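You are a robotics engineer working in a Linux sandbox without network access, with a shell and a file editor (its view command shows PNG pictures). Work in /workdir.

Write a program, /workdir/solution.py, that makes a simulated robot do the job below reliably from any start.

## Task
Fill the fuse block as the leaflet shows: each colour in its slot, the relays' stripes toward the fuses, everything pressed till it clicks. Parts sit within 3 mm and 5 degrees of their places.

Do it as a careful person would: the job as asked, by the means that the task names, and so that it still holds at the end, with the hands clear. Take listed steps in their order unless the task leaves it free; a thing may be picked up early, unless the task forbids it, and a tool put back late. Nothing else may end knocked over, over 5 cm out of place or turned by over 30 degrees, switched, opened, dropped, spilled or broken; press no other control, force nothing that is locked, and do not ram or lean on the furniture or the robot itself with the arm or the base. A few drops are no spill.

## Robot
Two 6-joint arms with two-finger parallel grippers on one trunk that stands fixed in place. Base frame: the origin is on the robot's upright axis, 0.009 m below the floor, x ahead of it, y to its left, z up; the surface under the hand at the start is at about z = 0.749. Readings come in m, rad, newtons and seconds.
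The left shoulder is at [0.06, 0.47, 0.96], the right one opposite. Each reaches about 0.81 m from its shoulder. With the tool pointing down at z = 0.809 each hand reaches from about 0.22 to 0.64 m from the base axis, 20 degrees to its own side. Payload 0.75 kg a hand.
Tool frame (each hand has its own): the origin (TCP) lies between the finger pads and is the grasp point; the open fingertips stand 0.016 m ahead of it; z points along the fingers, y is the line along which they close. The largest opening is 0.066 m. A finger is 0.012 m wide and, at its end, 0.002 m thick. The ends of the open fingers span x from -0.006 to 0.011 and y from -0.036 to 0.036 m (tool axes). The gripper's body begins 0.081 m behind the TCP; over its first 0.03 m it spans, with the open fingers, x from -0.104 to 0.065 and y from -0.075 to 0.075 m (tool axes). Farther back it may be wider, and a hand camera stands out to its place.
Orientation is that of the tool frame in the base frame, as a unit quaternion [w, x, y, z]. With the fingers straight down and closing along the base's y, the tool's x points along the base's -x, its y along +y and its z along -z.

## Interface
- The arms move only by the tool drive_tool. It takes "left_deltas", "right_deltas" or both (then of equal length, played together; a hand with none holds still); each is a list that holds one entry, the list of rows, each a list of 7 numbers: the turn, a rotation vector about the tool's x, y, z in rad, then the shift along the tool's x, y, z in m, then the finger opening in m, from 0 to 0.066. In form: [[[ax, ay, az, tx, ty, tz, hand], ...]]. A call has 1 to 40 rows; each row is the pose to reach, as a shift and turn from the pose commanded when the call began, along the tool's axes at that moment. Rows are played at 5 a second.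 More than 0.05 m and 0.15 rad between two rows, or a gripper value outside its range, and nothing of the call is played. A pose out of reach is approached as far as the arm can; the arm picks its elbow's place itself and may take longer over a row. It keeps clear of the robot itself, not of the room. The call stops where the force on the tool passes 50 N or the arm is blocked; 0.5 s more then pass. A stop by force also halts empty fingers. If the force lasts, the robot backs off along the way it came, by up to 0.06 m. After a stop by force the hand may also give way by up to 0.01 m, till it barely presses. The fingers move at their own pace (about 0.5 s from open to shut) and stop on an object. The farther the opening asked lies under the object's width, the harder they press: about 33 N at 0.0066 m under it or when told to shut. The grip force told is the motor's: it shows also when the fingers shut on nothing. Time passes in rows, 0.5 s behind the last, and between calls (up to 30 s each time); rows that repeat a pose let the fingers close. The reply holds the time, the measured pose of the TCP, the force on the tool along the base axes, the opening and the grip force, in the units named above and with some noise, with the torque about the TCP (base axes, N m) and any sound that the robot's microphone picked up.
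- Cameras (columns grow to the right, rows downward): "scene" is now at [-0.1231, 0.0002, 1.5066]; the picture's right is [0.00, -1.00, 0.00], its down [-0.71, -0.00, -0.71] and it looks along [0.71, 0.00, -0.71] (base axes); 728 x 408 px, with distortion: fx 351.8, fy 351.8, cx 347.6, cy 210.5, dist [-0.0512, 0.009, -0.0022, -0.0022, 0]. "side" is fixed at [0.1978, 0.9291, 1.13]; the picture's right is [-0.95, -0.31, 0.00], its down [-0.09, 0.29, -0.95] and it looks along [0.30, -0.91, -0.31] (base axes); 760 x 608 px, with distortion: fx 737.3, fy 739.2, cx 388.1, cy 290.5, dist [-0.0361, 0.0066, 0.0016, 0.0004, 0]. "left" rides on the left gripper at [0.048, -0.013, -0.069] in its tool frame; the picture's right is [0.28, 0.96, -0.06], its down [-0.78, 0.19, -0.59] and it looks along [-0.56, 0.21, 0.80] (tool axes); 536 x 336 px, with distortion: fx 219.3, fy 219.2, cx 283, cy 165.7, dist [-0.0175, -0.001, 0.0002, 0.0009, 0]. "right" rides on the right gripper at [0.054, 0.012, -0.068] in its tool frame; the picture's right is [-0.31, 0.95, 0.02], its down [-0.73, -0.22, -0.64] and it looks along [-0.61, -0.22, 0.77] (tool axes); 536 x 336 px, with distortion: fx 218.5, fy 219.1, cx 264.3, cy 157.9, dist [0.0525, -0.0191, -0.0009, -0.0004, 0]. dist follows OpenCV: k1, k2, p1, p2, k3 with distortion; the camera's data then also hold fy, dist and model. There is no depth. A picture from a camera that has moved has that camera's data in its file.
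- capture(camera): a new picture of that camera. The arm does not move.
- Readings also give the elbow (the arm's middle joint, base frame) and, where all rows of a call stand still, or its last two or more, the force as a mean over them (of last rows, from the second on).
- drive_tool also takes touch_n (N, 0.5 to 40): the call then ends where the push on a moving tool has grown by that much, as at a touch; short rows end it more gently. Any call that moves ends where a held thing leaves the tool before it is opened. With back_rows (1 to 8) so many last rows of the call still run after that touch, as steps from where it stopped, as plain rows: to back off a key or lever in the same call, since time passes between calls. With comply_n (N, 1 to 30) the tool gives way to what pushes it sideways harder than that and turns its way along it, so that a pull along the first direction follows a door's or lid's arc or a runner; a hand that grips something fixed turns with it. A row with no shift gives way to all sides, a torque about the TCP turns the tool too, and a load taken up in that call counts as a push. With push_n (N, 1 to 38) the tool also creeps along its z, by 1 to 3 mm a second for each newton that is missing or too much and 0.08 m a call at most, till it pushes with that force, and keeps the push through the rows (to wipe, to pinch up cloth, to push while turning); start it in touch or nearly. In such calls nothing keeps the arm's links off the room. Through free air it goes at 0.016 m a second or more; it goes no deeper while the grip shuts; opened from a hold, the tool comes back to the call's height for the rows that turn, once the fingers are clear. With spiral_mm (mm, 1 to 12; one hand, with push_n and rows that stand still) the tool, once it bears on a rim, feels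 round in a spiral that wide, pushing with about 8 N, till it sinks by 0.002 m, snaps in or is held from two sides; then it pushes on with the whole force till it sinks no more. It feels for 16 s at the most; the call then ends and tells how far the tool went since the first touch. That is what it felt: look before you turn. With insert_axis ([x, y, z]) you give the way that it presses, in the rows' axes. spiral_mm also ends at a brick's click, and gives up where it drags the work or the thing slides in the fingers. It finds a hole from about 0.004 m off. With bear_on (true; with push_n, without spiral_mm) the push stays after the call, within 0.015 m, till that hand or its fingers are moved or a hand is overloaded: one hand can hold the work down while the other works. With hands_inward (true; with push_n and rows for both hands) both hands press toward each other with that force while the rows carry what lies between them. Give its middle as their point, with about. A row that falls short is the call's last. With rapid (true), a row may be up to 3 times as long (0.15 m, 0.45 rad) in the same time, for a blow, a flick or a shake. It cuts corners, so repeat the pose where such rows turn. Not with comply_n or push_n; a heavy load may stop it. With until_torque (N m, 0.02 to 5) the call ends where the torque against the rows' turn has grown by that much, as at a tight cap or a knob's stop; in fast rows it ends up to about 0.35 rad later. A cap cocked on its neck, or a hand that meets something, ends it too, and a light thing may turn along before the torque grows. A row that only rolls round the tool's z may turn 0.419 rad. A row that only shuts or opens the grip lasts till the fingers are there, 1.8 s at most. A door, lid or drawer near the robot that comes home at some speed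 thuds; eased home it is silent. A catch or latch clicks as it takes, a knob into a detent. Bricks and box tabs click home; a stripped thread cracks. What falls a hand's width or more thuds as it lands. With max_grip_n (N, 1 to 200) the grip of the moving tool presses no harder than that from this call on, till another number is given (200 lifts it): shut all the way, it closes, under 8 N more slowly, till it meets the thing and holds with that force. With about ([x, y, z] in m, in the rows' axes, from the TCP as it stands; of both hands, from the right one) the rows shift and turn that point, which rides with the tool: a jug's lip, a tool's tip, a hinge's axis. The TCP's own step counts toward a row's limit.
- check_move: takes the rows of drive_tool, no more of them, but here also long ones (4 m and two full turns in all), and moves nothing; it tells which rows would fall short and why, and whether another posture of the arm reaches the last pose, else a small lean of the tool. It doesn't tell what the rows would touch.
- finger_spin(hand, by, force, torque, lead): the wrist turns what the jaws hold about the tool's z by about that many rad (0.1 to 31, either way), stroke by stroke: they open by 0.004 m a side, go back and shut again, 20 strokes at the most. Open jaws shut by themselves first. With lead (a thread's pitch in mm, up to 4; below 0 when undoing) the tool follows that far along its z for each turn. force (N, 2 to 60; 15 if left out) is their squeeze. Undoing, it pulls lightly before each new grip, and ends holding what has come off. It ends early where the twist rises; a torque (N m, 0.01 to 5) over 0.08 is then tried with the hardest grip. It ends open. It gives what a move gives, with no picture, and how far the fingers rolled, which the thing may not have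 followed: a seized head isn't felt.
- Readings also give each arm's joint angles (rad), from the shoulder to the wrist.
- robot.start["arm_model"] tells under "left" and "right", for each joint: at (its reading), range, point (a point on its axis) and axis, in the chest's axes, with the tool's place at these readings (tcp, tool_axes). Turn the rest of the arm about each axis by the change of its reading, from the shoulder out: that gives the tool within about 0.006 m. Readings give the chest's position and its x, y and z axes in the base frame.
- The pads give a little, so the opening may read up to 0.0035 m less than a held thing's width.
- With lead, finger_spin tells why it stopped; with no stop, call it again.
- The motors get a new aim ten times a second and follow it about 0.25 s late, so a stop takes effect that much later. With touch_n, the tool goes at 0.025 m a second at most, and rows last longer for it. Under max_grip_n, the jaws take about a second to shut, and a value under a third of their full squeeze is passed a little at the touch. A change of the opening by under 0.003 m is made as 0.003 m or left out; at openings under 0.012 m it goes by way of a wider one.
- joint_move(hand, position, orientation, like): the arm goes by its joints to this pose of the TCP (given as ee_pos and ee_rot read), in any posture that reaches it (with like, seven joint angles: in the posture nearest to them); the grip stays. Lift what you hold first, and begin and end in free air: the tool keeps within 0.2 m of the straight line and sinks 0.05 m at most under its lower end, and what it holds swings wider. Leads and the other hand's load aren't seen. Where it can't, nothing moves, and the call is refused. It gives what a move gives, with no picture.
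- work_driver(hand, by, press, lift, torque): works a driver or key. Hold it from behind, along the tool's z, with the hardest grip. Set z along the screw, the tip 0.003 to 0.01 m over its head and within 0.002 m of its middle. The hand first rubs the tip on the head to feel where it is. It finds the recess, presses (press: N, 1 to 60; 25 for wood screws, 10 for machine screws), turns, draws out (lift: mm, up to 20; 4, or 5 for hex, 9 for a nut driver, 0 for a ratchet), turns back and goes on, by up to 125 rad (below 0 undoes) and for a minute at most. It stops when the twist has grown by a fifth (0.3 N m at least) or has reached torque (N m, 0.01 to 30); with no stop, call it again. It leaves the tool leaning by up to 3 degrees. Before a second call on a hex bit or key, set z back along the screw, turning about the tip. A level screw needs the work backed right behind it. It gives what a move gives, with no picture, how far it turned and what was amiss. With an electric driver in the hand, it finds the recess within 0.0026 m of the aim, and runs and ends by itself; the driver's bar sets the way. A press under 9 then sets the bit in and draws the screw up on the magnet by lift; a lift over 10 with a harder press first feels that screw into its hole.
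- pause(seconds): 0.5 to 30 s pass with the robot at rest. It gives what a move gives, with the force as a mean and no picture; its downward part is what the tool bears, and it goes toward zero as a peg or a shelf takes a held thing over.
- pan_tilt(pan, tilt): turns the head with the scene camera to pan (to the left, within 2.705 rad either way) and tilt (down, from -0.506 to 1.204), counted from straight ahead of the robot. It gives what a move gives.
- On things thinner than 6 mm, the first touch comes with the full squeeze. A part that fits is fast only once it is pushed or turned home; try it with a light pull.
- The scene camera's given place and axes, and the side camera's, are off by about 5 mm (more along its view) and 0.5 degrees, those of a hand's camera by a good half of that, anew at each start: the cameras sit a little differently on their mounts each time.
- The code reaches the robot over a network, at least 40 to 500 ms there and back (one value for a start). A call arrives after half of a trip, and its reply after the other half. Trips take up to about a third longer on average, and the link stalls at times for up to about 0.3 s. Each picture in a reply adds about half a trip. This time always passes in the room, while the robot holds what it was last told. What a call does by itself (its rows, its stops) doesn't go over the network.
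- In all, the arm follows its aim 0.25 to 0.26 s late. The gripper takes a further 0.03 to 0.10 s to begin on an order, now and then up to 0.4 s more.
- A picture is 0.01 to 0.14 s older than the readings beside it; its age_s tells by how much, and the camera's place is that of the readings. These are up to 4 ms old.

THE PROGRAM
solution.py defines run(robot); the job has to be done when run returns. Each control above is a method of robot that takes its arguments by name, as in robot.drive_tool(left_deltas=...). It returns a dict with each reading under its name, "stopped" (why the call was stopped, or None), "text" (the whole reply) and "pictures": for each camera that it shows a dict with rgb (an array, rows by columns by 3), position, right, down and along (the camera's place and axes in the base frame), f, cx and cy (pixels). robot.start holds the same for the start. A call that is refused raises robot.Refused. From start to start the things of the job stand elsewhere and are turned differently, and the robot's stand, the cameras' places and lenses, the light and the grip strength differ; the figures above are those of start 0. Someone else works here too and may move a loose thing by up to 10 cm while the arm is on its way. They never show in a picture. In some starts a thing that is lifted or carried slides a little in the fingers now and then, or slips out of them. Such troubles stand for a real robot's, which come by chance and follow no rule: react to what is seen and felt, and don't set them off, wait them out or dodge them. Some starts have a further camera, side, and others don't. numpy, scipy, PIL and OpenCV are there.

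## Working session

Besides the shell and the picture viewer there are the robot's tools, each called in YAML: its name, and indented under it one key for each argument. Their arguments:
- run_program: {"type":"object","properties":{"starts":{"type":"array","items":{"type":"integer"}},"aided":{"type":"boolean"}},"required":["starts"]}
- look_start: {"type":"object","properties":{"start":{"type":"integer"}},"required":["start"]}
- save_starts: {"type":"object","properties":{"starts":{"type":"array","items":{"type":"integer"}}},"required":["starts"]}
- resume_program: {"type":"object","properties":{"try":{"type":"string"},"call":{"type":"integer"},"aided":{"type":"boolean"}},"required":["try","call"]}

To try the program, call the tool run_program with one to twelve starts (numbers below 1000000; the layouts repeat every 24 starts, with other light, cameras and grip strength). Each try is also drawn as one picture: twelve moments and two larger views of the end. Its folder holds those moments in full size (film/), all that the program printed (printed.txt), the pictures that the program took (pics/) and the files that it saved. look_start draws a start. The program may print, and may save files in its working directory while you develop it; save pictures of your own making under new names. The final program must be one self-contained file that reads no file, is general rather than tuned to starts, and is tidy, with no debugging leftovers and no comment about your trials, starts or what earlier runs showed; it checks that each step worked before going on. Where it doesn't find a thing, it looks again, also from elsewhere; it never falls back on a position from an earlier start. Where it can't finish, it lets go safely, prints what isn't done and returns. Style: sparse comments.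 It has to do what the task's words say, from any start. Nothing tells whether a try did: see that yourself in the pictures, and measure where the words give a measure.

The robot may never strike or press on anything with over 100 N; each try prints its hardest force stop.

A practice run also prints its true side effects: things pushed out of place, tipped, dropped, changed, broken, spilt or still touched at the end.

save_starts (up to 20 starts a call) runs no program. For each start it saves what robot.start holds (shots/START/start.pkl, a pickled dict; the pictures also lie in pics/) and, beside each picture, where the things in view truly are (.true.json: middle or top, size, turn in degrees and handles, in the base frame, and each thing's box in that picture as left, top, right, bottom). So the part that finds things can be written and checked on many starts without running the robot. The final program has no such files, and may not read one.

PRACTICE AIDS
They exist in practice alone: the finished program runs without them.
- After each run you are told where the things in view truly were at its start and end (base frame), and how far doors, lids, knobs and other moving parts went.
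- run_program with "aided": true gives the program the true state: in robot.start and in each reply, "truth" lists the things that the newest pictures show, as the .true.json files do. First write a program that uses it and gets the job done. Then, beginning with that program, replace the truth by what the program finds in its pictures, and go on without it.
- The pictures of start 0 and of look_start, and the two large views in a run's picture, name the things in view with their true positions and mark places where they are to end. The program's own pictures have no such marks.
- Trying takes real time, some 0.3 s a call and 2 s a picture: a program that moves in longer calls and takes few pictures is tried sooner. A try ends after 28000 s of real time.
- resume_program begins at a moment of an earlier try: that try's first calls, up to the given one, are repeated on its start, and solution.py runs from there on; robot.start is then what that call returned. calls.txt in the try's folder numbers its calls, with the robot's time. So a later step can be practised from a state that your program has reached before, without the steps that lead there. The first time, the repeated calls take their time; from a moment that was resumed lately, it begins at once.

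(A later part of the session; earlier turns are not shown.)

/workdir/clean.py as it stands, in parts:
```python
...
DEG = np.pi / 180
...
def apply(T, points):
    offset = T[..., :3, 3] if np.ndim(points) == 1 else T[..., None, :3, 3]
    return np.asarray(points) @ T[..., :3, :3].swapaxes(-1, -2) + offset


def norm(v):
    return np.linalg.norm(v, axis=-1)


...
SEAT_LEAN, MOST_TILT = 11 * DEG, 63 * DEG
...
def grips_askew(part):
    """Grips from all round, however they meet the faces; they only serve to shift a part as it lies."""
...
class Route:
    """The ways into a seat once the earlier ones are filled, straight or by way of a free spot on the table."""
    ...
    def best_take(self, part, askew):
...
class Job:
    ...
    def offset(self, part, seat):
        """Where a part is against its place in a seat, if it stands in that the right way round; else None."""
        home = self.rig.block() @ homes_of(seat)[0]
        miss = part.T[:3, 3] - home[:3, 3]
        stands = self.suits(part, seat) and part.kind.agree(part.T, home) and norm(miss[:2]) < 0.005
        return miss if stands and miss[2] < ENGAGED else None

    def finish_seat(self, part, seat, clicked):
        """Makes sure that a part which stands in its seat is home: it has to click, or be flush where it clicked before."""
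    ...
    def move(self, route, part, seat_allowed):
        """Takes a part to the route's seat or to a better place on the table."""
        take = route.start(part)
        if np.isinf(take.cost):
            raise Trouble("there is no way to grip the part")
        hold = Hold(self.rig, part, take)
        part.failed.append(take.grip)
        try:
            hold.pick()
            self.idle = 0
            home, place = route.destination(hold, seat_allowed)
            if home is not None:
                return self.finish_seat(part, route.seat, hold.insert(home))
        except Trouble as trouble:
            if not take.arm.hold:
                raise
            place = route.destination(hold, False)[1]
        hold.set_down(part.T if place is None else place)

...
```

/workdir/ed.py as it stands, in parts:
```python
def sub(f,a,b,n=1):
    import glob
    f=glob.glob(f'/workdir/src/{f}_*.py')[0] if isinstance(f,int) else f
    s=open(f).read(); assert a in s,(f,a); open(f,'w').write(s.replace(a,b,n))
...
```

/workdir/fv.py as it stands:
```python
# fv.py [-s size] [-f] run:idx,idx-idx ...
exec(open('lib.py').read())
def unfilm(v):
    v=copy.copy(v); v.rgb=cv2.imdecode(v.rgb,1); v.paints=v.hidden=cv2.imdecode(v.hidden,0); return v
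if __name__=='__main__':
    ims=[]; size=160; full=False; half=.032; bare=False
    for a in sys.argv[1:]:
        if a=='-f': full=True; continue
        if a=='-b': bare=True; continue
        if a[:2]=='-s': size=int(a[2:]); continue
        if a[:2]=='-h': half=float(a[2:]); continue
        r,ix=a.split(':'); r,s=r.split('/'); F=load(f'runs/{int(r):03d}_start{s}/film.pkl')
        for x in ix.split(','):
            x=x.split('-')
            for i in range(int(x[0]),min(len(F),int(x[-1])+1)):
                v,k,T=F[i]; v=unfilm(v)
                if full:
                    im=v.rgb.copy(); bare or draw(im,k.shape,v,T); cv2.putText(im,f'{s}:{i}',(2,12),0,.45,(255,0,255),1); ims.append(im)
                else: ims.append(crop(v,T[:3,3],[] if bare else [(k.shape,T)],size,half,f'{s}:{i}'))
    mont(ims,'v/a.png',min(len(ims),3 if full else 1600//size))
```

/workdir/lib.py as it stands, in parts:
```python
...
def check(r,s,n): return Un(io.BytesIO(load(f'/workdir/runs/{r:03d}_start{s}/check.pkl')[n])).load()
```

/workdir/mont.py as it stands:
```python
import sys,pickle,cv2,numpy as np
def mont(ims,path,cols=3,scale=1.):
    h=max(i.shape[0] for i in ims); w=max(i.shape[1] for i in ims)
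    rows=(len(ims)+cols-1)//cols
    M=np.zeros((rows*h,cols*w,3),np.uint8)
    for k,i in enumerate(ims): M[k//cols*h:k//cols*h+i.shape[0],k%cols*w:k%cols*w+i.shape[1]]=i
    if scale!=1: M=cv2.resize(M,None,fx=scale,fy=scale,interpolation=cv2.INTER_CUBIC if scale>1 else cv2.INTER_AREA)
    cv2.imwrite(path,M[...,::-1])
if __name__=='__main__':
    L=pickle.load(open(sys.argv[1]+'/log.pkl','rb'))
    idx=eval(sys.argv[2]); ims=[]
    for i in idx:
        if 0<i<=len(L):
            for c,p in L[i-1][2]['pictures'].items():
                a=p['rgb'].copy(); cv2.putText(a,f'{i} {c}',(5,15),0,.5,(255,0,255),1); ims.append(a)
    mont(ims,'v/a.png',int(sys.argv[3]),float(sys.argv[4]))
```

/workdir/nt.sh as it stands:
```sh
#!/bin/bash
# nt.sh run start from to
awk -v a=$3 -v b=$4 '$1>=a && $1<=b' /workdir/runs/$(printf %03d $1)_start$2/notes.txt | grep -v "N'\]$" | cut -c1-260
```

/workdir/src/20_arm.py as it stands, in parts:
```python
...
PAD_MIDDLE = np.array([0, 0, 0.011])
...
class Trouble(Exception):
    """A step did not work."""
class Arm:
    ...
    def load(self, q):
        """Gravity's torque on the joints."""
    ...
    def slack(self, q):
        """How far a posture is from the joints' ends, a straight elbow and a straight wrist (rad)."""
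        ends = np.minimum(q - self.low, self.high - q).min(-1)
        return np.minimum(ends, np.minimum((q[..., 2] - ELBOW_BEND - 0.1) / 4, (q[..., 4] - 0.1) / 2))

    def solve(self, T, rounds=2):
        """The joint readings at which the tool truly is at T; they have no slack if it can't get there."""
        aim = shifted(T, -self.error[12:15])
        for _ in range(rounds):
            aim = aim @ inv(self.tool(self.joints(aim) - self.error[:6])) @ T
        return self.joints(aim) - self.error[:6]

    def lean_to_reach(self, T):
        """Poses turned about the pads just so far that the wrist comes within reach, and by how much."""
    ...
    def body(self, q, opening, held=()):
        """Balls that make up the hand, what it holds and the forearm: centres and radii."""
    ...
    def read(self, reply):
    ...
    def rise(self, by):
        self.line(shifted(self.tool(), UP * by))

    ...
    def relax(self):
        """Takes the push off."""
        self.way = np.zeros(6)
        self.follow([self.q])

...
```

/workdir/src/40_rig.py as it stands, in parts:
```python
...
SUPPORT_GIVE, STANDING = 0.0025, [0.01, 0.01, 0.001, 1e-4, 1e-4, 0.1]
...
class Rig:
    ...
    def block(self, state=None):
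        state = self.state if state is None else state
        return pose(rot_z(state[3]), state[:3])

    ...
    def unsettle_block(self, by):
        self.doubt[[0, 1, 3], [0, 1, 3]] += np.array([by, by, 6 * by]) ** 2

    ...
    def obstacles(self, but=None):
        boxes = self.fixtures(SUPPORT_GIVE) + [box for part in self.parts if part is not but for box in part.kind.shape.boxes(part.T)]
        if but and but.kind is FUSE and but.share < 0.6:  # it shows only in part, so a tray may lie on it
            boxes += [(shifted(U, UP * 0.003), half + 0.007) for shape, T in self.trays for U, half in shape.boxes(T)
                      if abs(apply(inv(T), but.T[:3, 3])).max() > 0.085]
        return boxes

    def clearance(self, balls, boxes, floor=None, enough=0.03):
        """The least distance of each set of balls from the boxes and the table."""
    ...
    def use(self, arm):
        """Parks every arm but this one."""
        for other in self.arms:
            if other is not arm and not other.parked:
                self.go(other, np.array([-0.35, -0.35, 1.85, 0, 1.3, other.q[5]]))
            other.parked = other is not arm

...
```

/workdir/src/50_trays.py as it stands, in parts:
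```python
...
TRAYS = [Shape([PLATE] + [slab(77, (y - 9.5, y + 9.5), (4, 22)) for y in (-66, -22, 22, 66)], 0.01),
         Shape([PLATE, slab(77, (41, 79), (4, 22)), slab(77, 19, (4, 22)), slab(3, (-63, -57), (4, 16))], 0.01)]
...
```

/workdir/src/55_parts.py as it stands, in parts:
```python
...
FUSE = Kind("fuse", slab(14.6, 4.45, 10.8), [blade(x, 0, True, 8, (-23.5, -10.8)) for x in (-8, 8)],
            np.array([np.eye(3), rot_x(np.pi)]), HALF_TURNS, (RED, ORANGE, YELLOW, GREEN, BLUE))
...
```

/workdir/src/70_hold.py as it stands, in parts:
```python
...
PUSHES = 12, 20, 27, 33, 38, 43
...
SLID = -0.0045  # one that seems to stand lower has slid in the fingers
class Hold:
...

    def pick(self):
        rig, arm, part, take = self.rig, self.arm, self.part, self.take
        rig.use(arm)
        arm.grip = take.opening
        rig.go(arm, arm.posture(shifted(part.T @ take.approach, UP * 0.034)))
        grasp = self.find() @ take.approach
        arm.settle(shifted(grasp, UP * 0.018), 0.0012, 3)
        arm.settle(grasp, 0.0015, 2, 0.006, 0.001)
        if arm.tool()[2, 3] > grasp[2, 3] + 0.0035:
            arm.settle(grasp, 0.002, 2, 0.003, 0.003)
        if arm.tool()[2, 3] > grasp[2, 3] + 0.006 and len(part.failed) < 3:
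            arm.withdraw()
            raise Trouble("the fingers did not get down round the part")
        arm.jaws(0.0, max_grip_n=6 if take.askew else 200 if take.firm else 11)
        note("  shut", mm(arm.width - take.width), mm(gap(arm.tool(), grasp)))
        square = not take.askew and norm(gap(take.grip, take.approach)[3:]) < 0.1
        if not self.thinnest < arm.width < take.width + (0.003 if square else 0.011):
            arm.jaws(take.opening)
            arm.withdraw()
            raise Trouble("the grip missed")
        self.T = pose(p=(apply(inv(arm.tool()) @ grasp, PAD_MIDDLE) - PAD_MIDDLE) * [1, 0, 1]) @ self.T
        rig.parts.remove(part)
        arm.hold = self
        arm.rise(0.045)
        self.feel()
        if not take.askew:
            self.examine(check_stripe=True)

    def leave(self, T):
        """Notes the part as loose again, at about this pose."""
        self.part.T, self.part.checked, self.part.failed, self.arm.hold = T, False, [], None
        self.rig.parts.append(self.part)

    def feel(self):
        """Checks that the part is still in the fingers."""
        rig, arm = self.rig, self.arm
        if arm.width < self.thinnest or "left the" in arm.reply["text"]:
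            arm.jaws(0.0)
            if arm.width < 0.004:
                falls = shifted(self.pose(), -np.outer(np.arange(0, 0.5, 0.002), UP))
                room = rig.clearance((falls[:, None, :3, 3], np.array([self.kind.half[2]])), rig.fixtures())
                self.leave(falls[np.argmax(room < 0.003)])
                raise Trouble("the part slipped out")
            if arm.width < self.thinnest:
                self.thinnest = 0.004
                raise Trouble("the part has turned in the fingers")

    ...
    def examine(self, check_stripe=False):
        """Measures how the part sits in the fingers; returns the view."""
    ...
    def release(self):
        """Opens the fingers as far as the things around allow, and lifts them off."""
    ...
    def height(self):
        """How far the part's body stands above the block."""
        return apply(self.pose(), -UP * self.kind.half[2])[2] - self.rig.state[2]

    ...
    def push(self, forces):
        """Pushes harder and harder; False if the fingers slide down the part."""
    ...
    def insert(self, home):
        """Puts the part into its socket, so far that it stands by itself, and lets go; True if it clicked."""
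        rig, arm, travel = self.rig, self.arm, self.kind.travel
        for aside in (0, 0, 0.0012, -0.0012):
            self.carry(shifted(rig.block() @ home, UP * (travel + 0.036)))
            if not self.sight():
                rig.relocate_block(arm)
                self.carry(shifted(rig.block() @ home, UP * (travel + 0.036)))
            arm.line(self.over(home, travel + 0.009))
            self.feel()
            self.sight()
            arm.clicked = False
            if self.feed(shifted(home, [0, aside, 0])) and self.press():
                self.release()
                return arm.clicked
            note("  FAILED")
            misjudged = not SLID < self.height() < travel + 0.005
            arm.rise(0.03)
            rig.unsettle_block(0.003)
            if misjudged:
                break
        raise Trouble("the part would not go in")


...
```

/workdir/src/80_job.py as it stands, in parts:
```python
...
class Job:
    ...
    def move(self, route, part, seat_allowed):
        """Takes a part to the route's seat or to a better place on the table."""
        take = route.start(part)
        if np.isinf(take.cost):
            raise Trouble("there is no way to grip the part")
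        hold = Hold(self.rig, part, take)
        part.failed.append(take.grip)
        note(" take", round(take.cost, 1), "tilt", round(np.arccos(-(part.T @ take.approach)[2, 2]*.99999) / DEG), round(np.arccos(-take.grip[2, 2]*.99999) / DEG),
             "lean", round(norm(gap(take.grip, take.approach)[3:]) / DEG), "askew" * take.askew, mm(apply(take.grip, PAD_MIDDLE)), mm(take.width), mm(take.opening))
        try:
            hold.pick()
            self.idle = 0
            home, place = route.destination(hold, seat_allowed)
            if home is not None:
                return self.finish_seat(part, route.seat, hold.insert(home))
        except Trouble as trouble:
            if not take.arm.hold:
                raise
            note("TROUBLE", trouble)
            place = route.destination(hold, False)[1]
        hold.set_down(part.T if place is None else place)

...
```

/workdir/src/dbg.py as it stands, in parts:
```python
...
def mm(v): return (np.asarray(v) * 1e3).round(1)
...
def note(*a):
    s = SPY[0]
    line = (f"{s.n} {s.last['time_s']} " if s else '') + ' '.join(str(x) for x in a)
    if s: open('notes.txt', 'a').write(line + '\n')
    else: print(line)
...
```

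```bash
cd /workdir && cat src/60_plan.py
```

```text
# ---------------------------------------------------------------- choosing grips and stopovers

PAD = np.array([(x, 0, z) for x, z in grid(np.arange(-9, 10), np.arange(3.5, 16)) if abs(x - 0.5) < 10.6 - 0.32 * z]) * MM
SLANTS = np.array([0, 10, 20, 28, 34, 38, 41, 44, 47, 50, 54, 60, 70, 80, 90, 100, 110, 120, 128, 135, 142, 160, 180])
PLAIN_SLANTS = 0, 20, 38, 44, 50, 70, 90, 110, 135
STOPOVER, AWKWARD, HOPELESS = 4, 12, 30
PICK_GAPS, SEAT_GAP = (0.006, 0.013), (0.004,)
SEAT_LEAN, MOST_TILT = 11 * DEG, 63 * DEG
# The tool's poses in a part's frame; the plain ones are a few that stand for all.
Grips = collections.namedtuple("Grips", "poses width cost firm plain")
Take = collections.namedtuple("Take", "cost arm approach opening grip width firm askew")


def pinch(frame, face, width, across, along, firm=True, slants=SLANTS):
    """Grips that close along a frame's y on two faces."""
    slants, offsets = np.r_[slants, -slants[1:]], grid(across, [0], along) * MM
    turns = np.concatenate([tool_turn(0, slants * DEG, on_top) for on_top in (True, False)])[:, None]
    poses = pose(turns, offsets - turns @ PAD_MIDDLE).reshape(-1, 4, 4)
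    pad = apply(poses, PAD)[..., ::2]
    touch = ramp((face - abs(pad)).min(-1), -0.5 * MM, 0.5 * MM)
    middle = (pad * touch[..., None]).sum(1) / (touch.sum(1, keepdims=True) + 1e-6)
    cost = 2.5 * (1 - touch.sum(1) / touch.sum(1).max()) + 120 * abs(middle[:, 0]) + 50 * abs(middle[:, 1] + 0.002 * firm)
    plain = np.outer(np.tile(np.isin(abs(slants), PLAIN_SLANTS), 2), np.arange(len(offsets)) == norm(offsets).argmin())
    return Grips(frame @ poses, np.full(len(cost), width), cost + 3 * (not firm), np.full(len(cost), firm), plain.ravel())


@functools.cache
def grips_of(kind):
    """Every way to hold a kind of part: by its sides, or less firmly between its top and the blades' tips."""
    x, y, z = kind.half
    endways, length = pose(rot_x(np.pi / 2), -UP * kind.travel / 2), 2 * z + kind.travel
    if kind is FUSE:
        sets = [pinch(pose(rot_z(np.pi / 2)), (y, z), 2 * x, np.arange(-4, 4.1, 1), (-4, -1, 2, 5)),
                pinch(pose(), (x, z), 2 * y, [0], (-1, 2, 5))]
        sets += [pinch(endways @ pose(rot_y(flip), [side, 0, 0]), (0.004, 0.002), length, (-2, 0, 2), np.arange(1, 5),
                       False, SLANTS[:10]) for side in (-0.007, 0.007) for flip in (0, np.pi)]
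    elif kind is RELAY:
        sets = [pinch(pose(rot_z(a)), (x, z), 2 * y, (-8, -4, 0, 4, 8), (-1, 3, 7)) for a in (0, np.pi / 2)]
    else:
        sets = [pinch(pose(rot_z(a)), (0.003, z), 2 * y, (-3, 0, 3), (0.1 * z / MM, 0.5 * z / MM))
                for a in np.arange(0, 180, 15) * DEG]
    if kind in (RELAY, CAN):
        sets += [pinch(endways @ pose(rot_y(a)), (0.009, 0.009), length, (-3, 0, 3), (-4,), False, SLANTS[:11])
                 for a in np.arange(4) * np.pi / 2]
    return Grips(*map(np.concatenate, zip(*sets)))


def grips_askew(part):
    """Grips from all round, however they meet the faces; they only serve to shift a part as it lies."""
    sets = []
    for yaw in np.arange(0, 180, 7.5) * DEG:
        frame = inv(part.T) @ pose(rot_z(yaw), part.T[:3, 3])
        x, y, z = apply(inv(frame), part.kind.shape.points).T
        y = y[abs(x) < 0.008]
        sets.append(pinch(frame @ pose(p=[0, (y.max() + y.min()) / 2, 0]), (0.008, z.max()), np.ptp(y), (-9, -3, 0, 3, 9),
                          z.max() / MM * np.array([0, 0.3, 0.6]), False, np.arange(0, 58, 4)))
    grips = Grips(*map(np.concatenate, zip(*sets)))
    return grips._replace(cost=grips.cost + 2)


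def effort(rig, arm, T, width, boxes, lean, gaps, pushing=False):
    """What it costs to have the tool at these poses, leaning by up to `lean` if it must: costs, poses, openings."""
    cost, opening = np.full(len(T), np.inf), width + gaps[0]
    T, angle = arm.lean_to_reach(T)
    i = np.flatnonzero((angle <= lean) & (T[:, 2, 2] < -np.cos(MOST_TILT)))
    q = arm.solve(T[i])
    slack = np.minimum(arm.slack(q), arm.slack(arm.solve(shifted(T[i], UP * 0.03))))
    i, q, slack = i[slack > 0.01], q[slack > 0.01], slack[slack > 0.01]
    room = rig.clearance(arm.body(q, width[i]), boxes, 0, 0.008) if pushing and len(i) else 1
    for play in gaps * (len(i) > 0):
        span = np.minimum(width[i] * (1 + np.sin(angle[i])) + play, OPEN)
        room = np.minimum(room, rig.clearance(arm.body(q, span), boxes, rig.table - SUPPORT_GIVE, 0.008))
        price = np.interp(room, [-0.003, 0, 0.003, 0.008], [15, 2.5, 0.2, 0], np.inf) + 150 * (gaps[-1] - play)
        price += 15 * angle[i] + ramp(slack, 0.15, 0.01) + 4.5 * pushing * ramp(arm.strength(q), 38, 12)
        opening[i], cost[i] = np.where(price < cost[i], span, opening[i]), np.minimum(price, cost[i])
    return cost, T, opening


def resting(kind):
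    """The turns in which a part can be set down, and the risk of each."""
    sides = {FUSE: (0, 180), RELAY: (0, 90, 180, 270), CAN: range(0, 360, 30), CAP: ()}[kind]
    faces = [(rot_x(np.pi / 2) @ rot_z(roll * DEG), 0) for roll in sides] + [(np.eye(3), 6 * (kind is RELAY))] * (kind in (RELAY, CAP))
    yaws = np.arange(0, 360, 30 if kind.round else 20) * DEG
    return np.concatenate([rot_z(yaws) @ R for R, _ in faces]), np.repeat([risk for _, risk in faces], len(yaws))


def homes_of(seat):
    return pose(p=SEATS[seat] + UP * SOCKETS[seat].half[2]) @ SOCKETS[seat].same


class Route:
    """The ways into a seat once the earlier ones are filled, straight or by way of a free spot on the table."""

    def __init__(self, rig, seat, earlier=(), haste=0):
        self.rig, self.kind, self.seat, self.grips = rig, SOCKETS[seat], seat, grips_of(SOCKETS[seat])
        self.homes, self.haste, self.takes = homes_of(seat), haste, {}
        self.neighbours = [SOCKETS[other].body.boxes(rig.block() @ homes_of(other)[0])[0] for other in earlier]
        self.finish = {arm: self.seating(arm, self.grips).min(0) + self.grips.cost for arm in rig.arms}

    def efforts(self, arm, places, grips, wanted, lean=0.0, gaps=(0.012,), but=None):
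        """The cost of each wanted pair of a place of the part and a grip."""
        down = places[:, 2, :3] @ grips.poses[:, :3, 2].T < -np.cos(MOST_TILT)
        i, j = np.nonzero(wanted & down)
        cost, boxes = np.full(down.shape, np.inf), self.rig.obstacles(but) + self.neighbours
        for k in np.array_split(np.arange(len(i)), len(i) // 700 + 1):
            T = places[i[k]] @ grips.poses[j[k]]
            cost[i[k], j[k]] = effort(self.rig, arm, T, grips.width[j[k]], boxes, lean, gaps, gaps is SEAT_GAP)[0]
        return cost

    def seating(self, arm, grips):
        cost = self.efforts(arm, self.rig.block() @ self.homes, grips, grips.firm & (grips.cost < 2.5), SEAT_LEAN, SEAT_GAP)
        return cost + 1.5 * (1 - unit(apply(grips.poses, arm.eye()[:3, 3]))[:, 2])

    def stopovers(self):
        """Poses on the table and what the rest of the way costs from each."""
        rig, grips = self.rig, self.grips
        spots = grid(np.arange(0.27, 0.46, 0.01), np.arange(-0.2, 0.21, 0.01), [rig.table + 0.01])
        room = rig.clearance((spots[:, None], np.zeros(1)), rig.obstacles(), 0, 0.065)
        spot = spots[np.argmax(6 * room - np.max([norm(spots - arm.shoulder) for arm in rig.arms], 0))]
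        turns, risk = resting(self.kind)
        places = pose(turns, spot)
        places[:, 2, 3] = rig.table - (turns[:, 2] @ self.kind.shape.corners.T).min(1)
        onward = HOPELESS + np.random.rand(len(places))
        for arm, finish in self.finish.items():
            cost = self.efforts(arm, places, grips, self.promising(places, grips, finish)) + finish
            onward = np.minimum(onward, cost.min(1))
        moves = np.hstack([(self.efforts(arm, places, grips, grips.plain) + grips.cost / 2)[:, grips.plain] for arm in rig.arms])
        for _ in range(3):
            onward = np.minimum(onward, (moves + (moves.T + onward + risk + STOPOVER).min(1)).min(1))
        return places, onward + risk + STOPOVER

    def promising(self, places, grips, cost):
        """For each place, some of the cheaper grips that keep the fingertips off the table."""
        tips = apply(grips.poses, finger_points(FINGER[:1, 0]))
        fit = (np.einsum("pi,gti->pgt", places[:, 2, :3], tips).min(2) + places[:, 2, 3:] > self.rig.table) & np.isfinite(cost)
        fit &= places[:, 2, :3] @ grips.poses[:, :3, 2].T < -0.6
        return fit & (np.where(fit, cost, np.inf).argsort(1).argsort(1) < 15000 // len(places))

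    def stopovers_for(self, part, askew):
        places, onward = self.stopovers
        alike = places[:, 2, :3] @ part.T[2, :3]
        return places, onward + self.haste + 100 * askew * (alike.max() - alike)

    def best_take(self, part, askew):
        grips = grips_askew(part) if askew else self.grips
        lean, options = (20 if self.kind is RELAY and not askew else 7) * DEG, []
        takes = {arm: self.efforts(arm, part.T[None], grips, True, lean, PICK_GAPS, part)[0] for arm in self.rig.arms}
        blind = askew or self.kind is CAN and part.T[2, 2] > 0.8  # a standing can hides its blades
        for arm, take in takes.items():
            take += sum(2 * ramp(norm((grips.poses - failed)[:, :3, :3]).max(1), 0.3, 0) for failed in part.failed)
            options.append((take + (np.inf if blind else self.finish[arm]), arm))
        if min(cost.min() for cost, _ in options) > min((take + grips.cost).min() for take in takes.values()) + STOPOVER:
            places, onward = self.stopovers_for(part, askew)
            best = np.argsort(onward)[:60]
            for arm, take in takes.items():
                put = self.efforts(arm, places[best], grips, self.promising(places[best], grips, take + grips.cost))
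                options.append(((put + onward[best, None]).min(0) + take + grips.cost, arm))
        cost, arm = min(options, key=lambda option: option[0].min())
        i = cost.argmin()
        _, T, opening = effort(self.rig, arm, part.T @ grips.poses[[i]], grips.width[[i]], self.rig.obstacles(part), lean, PICK_GAPS)
        return Take(cost[i], arm, inv(part.T) @ T[0], opening[0], grips.poses[i], grips.width[i], grips.firm[i] and not blind, askew)

    def start(self, part):
        """The best way to take a part."""
        if part not in self.takes:
            takes = [self.best_take(part, False)]
            if takes[0].cost > AWKWARD:
                takes.append(self.best_take(part, True))
            self.takes[part] = min(takes, key=lambda take: take.cost)
        return self.takes[part]

    def hindrance(self, part):
        """The loose part that is most in the way of taking this one, or None."""
        rig, others = self.rig, [other for other in self.rig.parts if other is not part]
        cost, parts, rig.parts = self.start(part).cost, rig.parts, [part]
        take = min((self.best_take(part, askew) for askew in (False, True)), key=lambda take: take.cost)
        rig.parts = parts
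        if take.cost + 2 * STOPOVER < cost:
            balls = take.arm.body(take.arm.solve(part.T @ take.approach), take.opening)
            return min(others, key=lambda other: rig.clearance(balls, other.kind.shape.boxes(other.T), 0))
        return None

    def destination(self, hold, seat_allowed):
        """Where a held part goes next: its home in the block's frame, or else a pose on the table."""
        grip = Grips(*(np.array([value]) for value in (inv(hold.T), hold.take.width, 0, hold.take.firm and seat_allowed, True)))
        seating = self.seating(hold.arm, grip)[:, 0]
        if norm(gap(hold.take.grip, grip.poses[0]) / np.repeat([0.003, 0.07], 3)) < 1:
            seating = np.minimum(seating, self.seating(hold.arm, grip._replace(poses=hold.take.grip[None]))[:, 0] + 1)
        if seating.min() > STOPOVER:
            places, onward = self.stopovers_for(hold.part, hold.take.askew)
            put = self.efforts(hold.arm, shifted(places, UP * 0.002), grip, True, 3 * DEG)[:, 0] + onward
            if put.min() < seating.min():
                return None, places[put.argmin()]
        return self.homes[seating.argmin()] if np.isfinite(seating.min()) else None, None
```

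```bash
cd /workdir && cp -r src old/v41 && cat ed.py; python3 - <<'E'
from ed import *
sub(70,'''    def pick(self):
        rig, arm, part, take = self.rig, self.arm, self.part, self.take
        rig.use(arm)
        arm.grip = take.opening
''','''    def grasp(self):
        rig, arm, part, take = self.rig, self.arm, self.part, self.take
        rig.use(arm)
        arm.grip, arm.clicked = take.opening, False
''')
sub(70,'''        arm.hold = self
        arm.rise(0.045)
        self.feel()
        if not take.askew:
            self.examine(check_stripe=True)
''','''        arm.hold = self

    def latched(self):
        """Tries a part that stands deep in its seat with a push and a light pull; lets go of it if it is fast."""
        arm, level = self.arm, self.height()
        self.push(PUSHES[:3])
        if not arm.clicked:
            arm.rise(0.02)
        if self.height() > level + 0.006:
            return False
        arm.relax()
        self.release()
        return True

    def lift(self):
        self.arm.rise(0.045)
        if "force" in (self.arm.reply["stopped"] or ""):
            self.leave(self.part.T)
            self.release()
            raise Trouble("the part does not come up")
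        self.feel()
        if not self.take.askew:
            self.examine(check_stripe=True)
''')
sub(70,'''            misjudged = not SLID < self.height() < travel + 0.005
            arm.rise(0.03)
            rig.unsettle_block(0.003)
            if misjudged:
                break
''','''            height = self.height()
            arm.rise(0.03)
            rig.unsettle_block(0.003)
            if height > travel + 0.011:  # the seat is taken, by something that has to be looked at
                rig.parts.append(copy.copy(self.part))
                rig.parts[-1].T, rig.parts[-1].worth, rig.parts[-1].failed = rig.block() @ home, 0.5, []
            if not SLID < height < travel + 0.005:
                break
''')
sub(80,'''            hold.pick()
            self.idle = 0
''','''            hold.grasp()
            miss = self.offset(part, route.seat)
            if miss is not None and miss[2] < 0.003 and hold.latched():
                self.clicked.add(route.seat)
                return self.finish_seat(part, route.seat, take.arm.clicked)
            hold.lift()
            self.idle = 0
''')
sub(80,'''            note("TROUBLE", trouble)
            place''','''            note("TROUBLE", trouble)
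            hold.feel()
            place''')
E
grep -n "class Part" -A45 src/55_parts.py; ./nt.sh 51 1012 605 620;  ./nt.sh 51 1012 1120 1131; python3 fv.py -s420 -h.09 51/1012:123-125,153-155
```

```text
def sub(f,a,b,n=1):
    import glob
    f=glob.glob(f'/workdir/src/{f}_*.py')[0] if isinstance(f,int) else f
    s=open(f).read(); assert a in s,(f,a); open(f,'w').write(s.replace(a,b,n))
def cut(f,a,b,new):
    import glob
    f=glob.glob(f'/workdir/src/{f}_*.py')[0] if isinstance(f,int) else f
    s=open(f).read(); i=s.index(a); j=s.index(b,i+1) if b else len(s); open(f,'w').write(s[:i]+new+s[j:])
138:class Part:
139-    """A loose part as fitted to some views: its pose, its colour and how well they bear it out."""
140-
141-    def __init__(self, kind, T, share, views, boxes):
142-        self.kind, self.T, self.share = kind, T, share
143-        self.failed, self.checked, self.plain = [], False, True
144-        top = np.where(abs(T[2, :3]) == abs(T[2, :3]).max(), np.sign(T[2, :3]) * kind.half, kind.core)
145-        patches, tops = (self.patches(points, views, boxes) for points in (kind.core, top))
146-        if kind in (FUSE, CAP):
147-            tones = np.array([np.median(np.c_[(h + 80) % 360 - 80, s][s >= np.median(s)], 0) for h, s, _ in tops])
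148-            hue, saturation = tones[tones[:, 0].argsort()].T
149-            weight = ramp(saturation, 0.35, 0.65) + 0.05 * saturation + 1e-6
150-            weight *= abs(hue - hue[np.searchsorted(weight.cumsum(), weight.sum() / 2)]) < 15
151-            self.hue = np.average(hue + np.clip(hue, 0, 50) * (saturation - 0.7) / 2, weights=weight)
152-            misses = abs(self.hue - PART_HUES)
153-            self.colour = min(kind.colours, key=lambda colour: misses[colour])
154-            self.plain = np.diff(np.sort(misses))[0] > 10 and weight.sum() > 0.9
155-            fills = [np.mean(np.maximum(tints(h)[:, self.colour] * ramp(s, 0.3, 0.65), 0.5 * ramp(s, 0.6, 0.7))) for h, s, _ in patches]
156-            self.fill = max(ramp(max(fills), 0.1, 0.4), ramp(share, 0.6, 0.8) * (self.colour in (ORANGE, YELLOW)))
157-        else:
158-            _, saturation, value = np.concatenate(patches, 1)
159-            shade = (np.percentile(value, 25) + np.percentile(np.concatenate(tops, 1)[2], 25)) / 2
160-            self.colour = BLACK if kind is RELAY and shade < 0.95 else WHITE
161-            self.plain = kind is CAN or abs(shade - 0.95) > 0.15
162-            self.value = np.array([shade] * 3)  # dev
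163-            self.fill = ramp(np.mean(ramp(saturation * np.minimum(value, 1), 0.3, 0.15)), 0.3, 0.7)
164-        self.stripe = self.stripe_evidence(views, boxes) if kind is RELAY else 0
165-        self.score = share + 0.15 * self.stripe + 0.1 * (kind is CAN) * ramp(share, 0.55, 0.7)
166-        self.worth = self.score - 0.5 * (1 - self.fill)
167-
168-    def patches(self, points, views, boxes):
169-        """Hue, saturation and brightness at these points, for each view that shows them."""
170-        points = apply(self.T, points)
171-        seen = [(view, view.project(points[in_sight(points, view.T[:3, 3], boxes)])) for view in views]
172-        patches = [sample(view.hsv, pixels, None, cv2.INTER_NEAREST)[view.shows(pixels)] for view, pixels in seen if len(pixels)]
173-        return [patch.T for patch in patches if len(patch) > 5] or [np.array([[270], [0.35], [1]])]
174-
175-    def explains(self, point, colour):
176-        """Whether a patch of colour at a point may be this part's body, blades or shadow."""
177-        foreign = colour in (RED, GREEN, BLUE) and colour != self.colour
178-        return not foreign and norm(apply(self.T, self.kind.shape.points) - point).min() < 0.014
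179-
180-    def overlaps(self, other):
181-        points = apply(inv(self.T) @ other.T, other.kind.core)
182-        low, high = self.kind.shape.corners.min(0), self.kind.half
183-        return ((points > low) & (points < high)).all(1).mean() > 0.15
605 1058.9   height -4.5 [-0.2 -0.3] False
606 1060.0   press 12 4.6 [4.3, -3.4, 10.6] 118 False
607 1061.2    # drive_tool ['heard: snap']
607 1061.2   press 20 -1.3 [5.8, -5.6, 15.5] 114 True
609 1063.3   release 12.0 [4.3 4.3 4.3 4.3 4.3 4.3 4.3 4.3 4.3]
610 1064.8     withdraw [1.2 0.8 0.6] [-1.0, 0.8, -3.5] -0.3
611 1066.4     withdraw [ 0.3 -0.6  1.9] [1.4, -0.5, -3.0] -0.3
611 1066.4 SEATED 12
611 1066.4 ==== seat 16 fuse orange cpu 158 wall 1313 rss 397
611 1066.4  plan inf 0 orange-fuse(0.64,0.09,t99,w0.83)
617 1076.6  inspect left 3 orange-fuse(0.64,0.09,t99,w0.83) -> orange-fuse(0.64,0.09,t100,w0.79) [ 0.3 -0.1  0.5] 0.09 32 f123 f124 f125
617 1076.6 TROUBLE there is no way to grip the part 
617 1076.6 ==== seat 16 fuse orange cpu 162 wall 1326 rss 403
617 1076.6  plan inf 0 orange-fuse(0.64,0.09,t100,w0.79)
1123 2006.0 final f147 f148 f149 f150 f151 f152
1123 2006.0   check 5 4 0.75 0.51 3.2
1123 2006.0   check 1 5 0.7 0.44 4.3
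1123 2006.0   check 2 5 0.8 0.51 0.9
1123 2006.0   check 0 3 0.86 0.48 3.5
1123 2006.0   check 3 4 0.77 0.45 3.8
1123 2006.0   check 4 3 0.75 0.33 3.8
1123 2006.0   check 8 6 0.84 0.53 2.1
1123 2006.0   check 7 4 0.8 0.52 3.9
1123 2006.0   check 6 3 0.8 0.42 9.3
1123 2006.0   check 9 6 0.87 0.8 1.2
1123 2006.0   check 10 6 0.84 0.65 2.3
1123 2006.0   check 11 6 0.83 0.52 3.9
1123 2006.0   check 14 2 0.87 0.62 2.6
1123 2006.0   check 13 3 0.88 0.82 0.3
1123 2006.0   check 15 2 0.8 0.55 2.4
1123 2006.0   check 12 2 0.84 0.77 0.1
1123 2006.0   check 17 4 0.9 0.81 2.3
1123 2006.0 ==== seat 16 fuse orange cpu 395 wall 2284 rss 499
1123 2006.0  plan inf 0 orange-fuse(0.64,0.09,t101,w0.86)
1130 2025.2  inspect left 3 orange-fuse(0.64,0.09,t101,w0.86) -> orange-fuse(0.65,0.09,t99,w0.79) [ 0.7  0.9 -0.7] 0.06 33 f153 f154 f155
1130 2025.2 TROUBLE there is no way to grip the part 
1130 2025.2 ==== seat 16 fuse orange cpu 402 wall 2306 rss 499
1130 2025.2  plan inf 0 orange-fuse(0.65,0.09,t99,w0.79)
```

View /workdir/v/a.png

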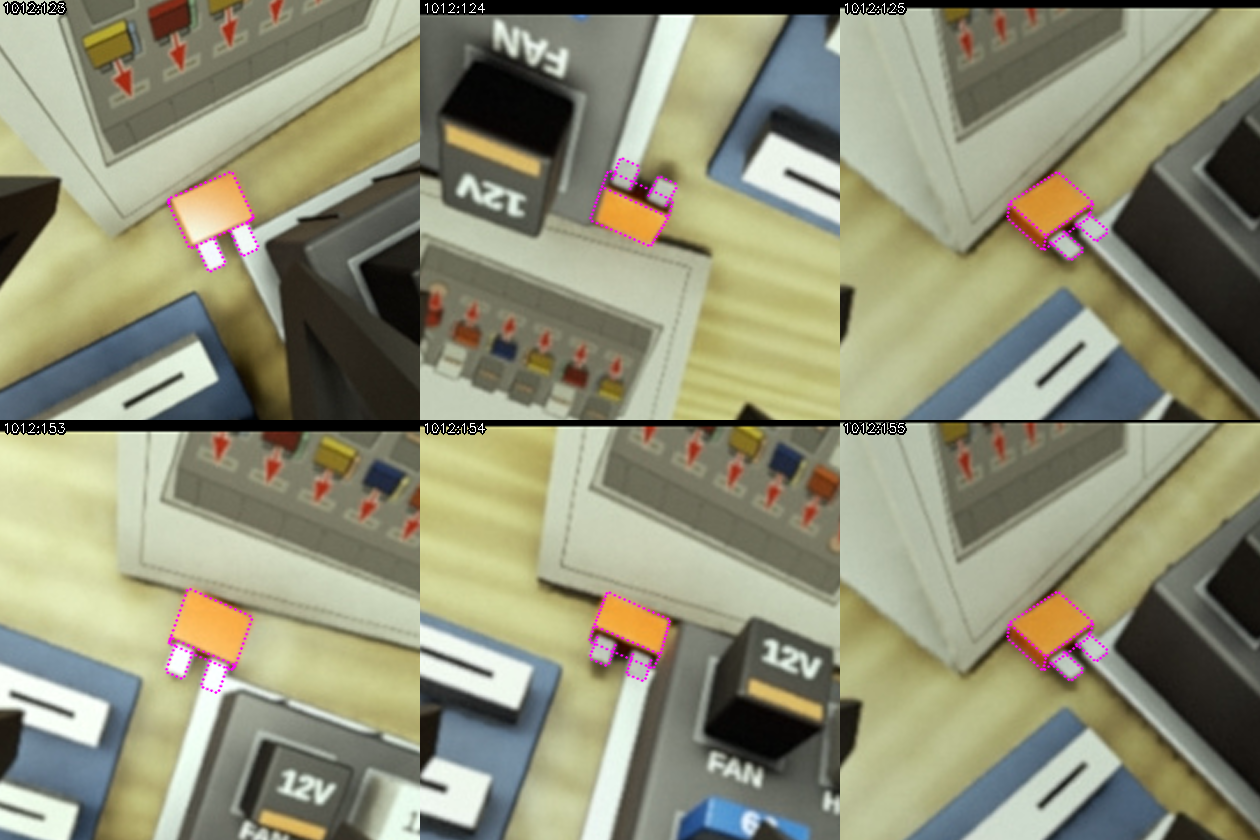

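```bash
cd /workdir && cat lib.py; cat t71.py; grep -n "orange-fuse" runs/051_start1012/notes.txt | head -12 | cut -c1-700; grep -n "BLOCK" src/30_block.py | head
```

```text
import os; os.environ["OPENBLAS_NUM_THREADS"]="1"
import glob,json,sys
for f in sorted(glob.glob('/workdir/src/[1-9]*.py'))+['/workdir/src/dbg.py']: exec(compile(open(f).read(),f,'exec'))
from mont import mont
S=[0,24,1,25,2,3,4,5,6,7,8,9,34,11,12,13,14,15,16,17,18,19,20,21,22,23]
def truth(s):
    T={}
    for f in glob.glob(f'/workdir/shots/{s}/pics/*.true.json'):
        for t in json.load(open(f))['things']: T[tuple(t['centre'])]=t
    return list(T.values())
def start(s): return pickle.load(open(f'/workdir/shots/{s}/start.pkl','rb'))
class Fake:
    def __init__(s,n): s.start=start(n) if isinstance(n,int) else n

import os
if os.path.exists('/workdir/v/a.png'): os.remove('/workdir/v/a.png')
RUNS={int(d.split('start')[1]):d for d in sorted(glob.glob('/workdir/runs/01[678]_*'))}
def data(s): return load(RUNS[s]+'/data.pkl')
def prep(s):
    D=data(s); rig=D['rig']
    for v in D['cal']+D['leaf']+D['survey']+[v for t,vs in D['close'] for v in vs]+[D['scene'],D['scene2']]: v.T=rig.camera(v)
    return D,rig
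def pmap(f,xs):
    import multiprocessing as mp
    with mp.get_context('fork').Pool(2) as p: return p.map(f,xs,1)
cv2.setNumThreads(0)
def prep2(s):
    D,rig=prep(s); grey={}
    D['all']=D['cal']+D['leaf']+D['survey']+[v for t,vs in D['close'] for v in vs]+[D['scene'],D['scene2']]
    P=apply(rig.block(),grid((-90,-45,0,45,90),(-60,-50,-40,-25,-5,10,40,60),[0])*MM)
    for arm in rig.arms+[None]:
        grey[arm]=np.median([np.median(sample(v.rgb,v.project(P))[v.shows(v.project(P))],0) for v in D['cal']+[D['scene']] if v.arm is arm],0)
    for v in D['all']: v.grey=grey[v.arm]
    f=f'/workdir/cache/trays{s}.pkl'
    if not os.path.exists(f): pickle.dump([(TRAYS.index(sh),T) for sh,T in find_trays(rig,D['scene'],D['survey'])],open(f,'wb'))
    rig.trays=[(TRAYS[i],T) for i,T in pickle.load(open(f,'rb'))]
    rig.cast=0.
    f=f'/workdir/cache/leaf{s}.pkl'
    if not os.path.exists(f): rig.fit_leaflet(D['survey']+D['leaf']+[D['scene']]); pickle.dump(rig.leaflet,open(f,'wb'))
    rig.leaflet=pickle.load(open(f,'rb'))
    return D,rig
PAL=np.array([(255,0,0),(255,128,0),(255,255,0),(0,255,0),(0,80,255),(200,0,255),(255,255,255)])
def pv(v): return np.clip(v.paints@PAL,0,255).astype(np.uint8)
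def check(r,s,n): return Un(io.BytesIO(load(f'/workdir/runs/{r:03d}_start{s}/check.pkl')[n])).load()
exec(open('lib.py').read())
C=load('runs/025_start18/check.pkl'); job=check(25,18,min(C)); rig=job.rig
rig.trays = [(TRAYS[len(s.solids) == 4], T) for s, T in rig.trays]
for a in rig.arms: a.hold=None
can=[p for p in rig.parts if p.kind is CAN][0]; print(can.T, CAN.half, CAN.travel, FUSE.travel, RELAY.travel)
T0=can.T.copy()
def f(s):
    t=[t for t in truth(s) if 'can' in t['name']][0]
    yaw=(t['yaw']+20+90)%180-90
    R=rot_z(yaw*DEG)@T0[:3,:3]
    can.T=pose(R,np.r_[np.array(t['centre'][:2])+R[:2,2]*CAN.travel/2,T0[2,3]])
    r=Route(rig,5); k=r.start(can); T=can.T@k.approach
    return s,round(norm((can.T[:3,3]-k.arm.shoulder)[:2]),3),round(k.cost,1),k.arm.name,k.askew,round(np.arccos(-T[2,2])/DEG),mm(apply(k.grip,PAD_MIDDLE)),mm(k.width),k.arm.solve(T).round(2)
for r in pmap(f,(18,522,42,666,642,498,618,594,114,66)): print(*r)
18:82 149.1 stock black-relay(0.46,-0.24,t0,w1.04) red-cap(0.34,-0.19,t0,w0.95) white-relay(0.47,-0.32,t1,w0.94) yellow-fuse(0.54,0.23,t0,w0.93) black-relay(0.49,-0.46,t90,w0.93) white-can(0.44,-0.42,t90,w0.92) blue-fuse(0.52,0.18,t0,w0.91) red-fuse(0.45,0.36,t90,w0.90) blue-fuse(0.31,0.06,t90,w0.90) green-fuse(0.40,-0.01,t90,w0.90) black-relay(0.59,-0.39,t90,w0.89) yellow-fuse(0.51,0.44,t90,w0.87) green-fuse(0.70,0.40,t90,w0.87) yellow-fuse(0.39,0.25,t90,w0.86) orange-fuse(0.57,0.17,t0,w0.84) red-fuse(0.58,0.22,t0,w0.83) orange-fuse(0.64,0.09,t99,w0.83) white-relay(0.59,-0.33,t90,w0.82)
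199:285 530.2  plan 1.0 inf 0 orange-fuse(0.57,0.17,t0,w0.84)
200:292 545.7  inspect left 3 orange-fuse(0.57,0.17,t0,w0.84) -> orange-fuse(0.57,0.17,t0,w0.84) [ 0.5  0.2 -0.5] 0.26 30 f47 f48 f49
486:611 1066.4  plan inf 0 orange-fuse(0.64,0.09,t99,w0.83)
487:617 1076.6  inspect left 3 orange-fuse(0.64,0.09,t99,w0.83) -> orange-fuse(0.64,0.09,t100,w0.79) [ 0.3 -0.1  0.5] 0.09 32 f123 f124 f125
490:617 1076.6  plan inf 0 orange-fuse(0.64,0.09,t100,w0.79)
494:664 1145.9 stock red-cap(0.34,-0.19,t0,w0.95) orange-fuse(0.64,0.09,t100,w0.79)
496:664 1145.9  plan inf 0 orange-fuse(0.64,0.09,t100,w0.79)
500:713 1224.2 stock red-cap(0.34,-0.19,t0,w0.95) orange-fuse(0.64,0.09,t100,w0.79)
502:713 1224.2  plan inf 0 orange-fuse(0.64,0.09,t100,w0.79)
506:760 1319.7 stock red-cap(0.34,-0.19,t0,w0.95) orange-fuse(0.64,0.09,t100,w0.79) red-fuse(0.82,0.56,t90,w0.55)
533:788 1390.9  plan inf 0 orange-fuse(0.64,0.09,t100,w0.79)
5:BLOCK_HEIGHT, STUD_HEIGHT = 0.0505, 0.017
6:BLOCK = Shape([slab(140.5, 67, (-50.5, 0)), slab(150, 75, (-50.5, -46.5))], 0.01)
```

```bash
cd /workdir && cat > t80.py <<'E'
exec(open('lib.py').read())
C=load('runs/051_start1012/check.pkl'); print(sorted(C))
for n in (min(C),617):
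    job=check(51,1012,n); rig=job.rig
    rig.trays = [(TRAYS[len(s.solids) == 4], T) for s, T in rig.trays]
    for a in rig.arms: a.hold=None
    p=[p for p in rig.parts if p.kind is FUSE and abs(p.T[0,3]-.64)<.02 and abs(p.T[1,3]-.09)<.02][0]
    print(n,'in block',mm(apply(inv(rig.block()),p.T[:3,3])),'in leaflet',mm(apply(inv(rig.leaflet),p.T[:3,3])), [norm((p.T[:3,3]-a.shoulder)[:2]) for a in rig.arms])
    print(rig.block(), rig.leaflet, p.T)
    r=Route(rig,16)
    for askew in (False,True):
        k=r.best_take(p,askew); T=p.T@k.approach
        print(askew,k.cost,k.arm.name,round(np.arccos(-T[2,2])/DEG),mm(apply(k.grip,PAD_MIDDLE)),mm(k.width),mm(k.opening))
    # best room over all grips
    for askew in (False,True):
      g=grips_askew(p) if askew else r.grips
      for arm in rig.arms:
        T,ang=arm.lean_to_reach(p.T@g.poses); q=arm.solve(T)
        ok=(ang<7*DEG)&(arm.slack(q)>0.01)&(T[:,2,2]<-np.cos(MOST_TILT))
        if not ok.any(): print(askew,arm.name,'none'); continue
        balls=arm.body(q[ok],g.width[ok]+0.006)
        room=rig.clearance(balls,rig.obstacles(p),rig.table-SUPPORT_GIVE,0.008)
        i=room.argmax(); print(askew,arm.name,ok.sum(),mm(room.max()),round(np.arccos(-T[ok][i][2,2])/DEG), [(j,mm(x)) for j,x in enumerate(rig.clearance((balls[0][i],balls[1]),[b],0) for b in rig.obstacles(p)) if x<0.002])
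E
python3 t80.py
```

```text
[82, 114, 144, 173, 193, 223, 254, 285, 317, 339, 371, 401, 430, 459, 489, 522, 550, 581, 611, 617, 664, 713, 760, 788, 844, 854, 902, 949, 962, 1012, 1061, 1110, 1123, 1130, 1179, 1224]
82 in block [-152.8   90.7  -43.6] in leaflet [-166.2 -157.3   14.3] [np.float64(0.6947469854677235), np.float64(0.8122005281995004)]
[[-0.2414  0.9704  0.      0.5194]
 [-0.9704 -0.2414  0.     -0.032 ]
 [ 0.      0.      1.      0.7978]
 [ 0.      0.      0.      1.    ]] [[-0.1361  0.4954 -0.858   0.7119]
 [-0.9907 -0.068   0.1178 -0.0827]
 [ 0.      0.866   0.5     0.8833]
 [ 0.      0.      0.      1.    ]] [[ 0.294   0.1433  0.945   0.6443]
 [ 0.9558 -0.042  -0.291   0.0943]
 [-0.002   0.9888 -0.1493  0.7542]
 [ 0.      0.      0.      1.    ]]
False inf left 61 [-0. -4. -4.] 29.2 35.2
True inf left 27 [-2.6 -1.3 -8.5] 34.5 40.5
False left 288 -13.8 30 [(2, np.float64(-13.8))]
False right none
True left 2775 -2.2 38 [(2, np.float64(-1.7)), (3, np.float64(-1.9)), (14, np.float64(-2.2))]
True right none
617 in block [-152.7   91.5  -43.6] in leaflet [-166.2 -156.7   14.4] [np.float64(0.6950228239627899), np.float64(0.8123576950589492)]
[[-0.2399  0.9708  0.      0.5192]
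 [-0.9708 -0.2399  0.     -0.032 ]
 [ 0.      0.      1.      0.7984]
 [ 0.      0.      0.      1.    ]] [[-0.1361  0.4954 -0.858   0.7119]
 [-0.9907 -0.068   0.1178 -0.0827]
 [ 0.      0.866   0.5     0.8833]
 [ 0.      0.      0.      1.    ]] [[ 0.2911  0.1555  0.9439  0.6446]
 [ 0.9566 -0.0566 -0.2857  0.0943]
 [ 0.0089  0.9862 -0.1653  0.7548]
 [ 0.      0.      0.      1.    ]]
False inf left 63 [-0. -4. -4.] 29.2 35.2
True inf left 27 [-2.6 -1.4 -8.5] 34.5 40.5
False left 288 -14.2 30 [(2, np.float64(-14.2)), (5, np.float64(0.1)), (7, np.float64(-9.1))]
False right none
True left 2755 -2.1 38 [(2, np.float64(-1.8)), (3, np.float64(-2.0)), (30, np.float64(-2.1))]
True right none
```

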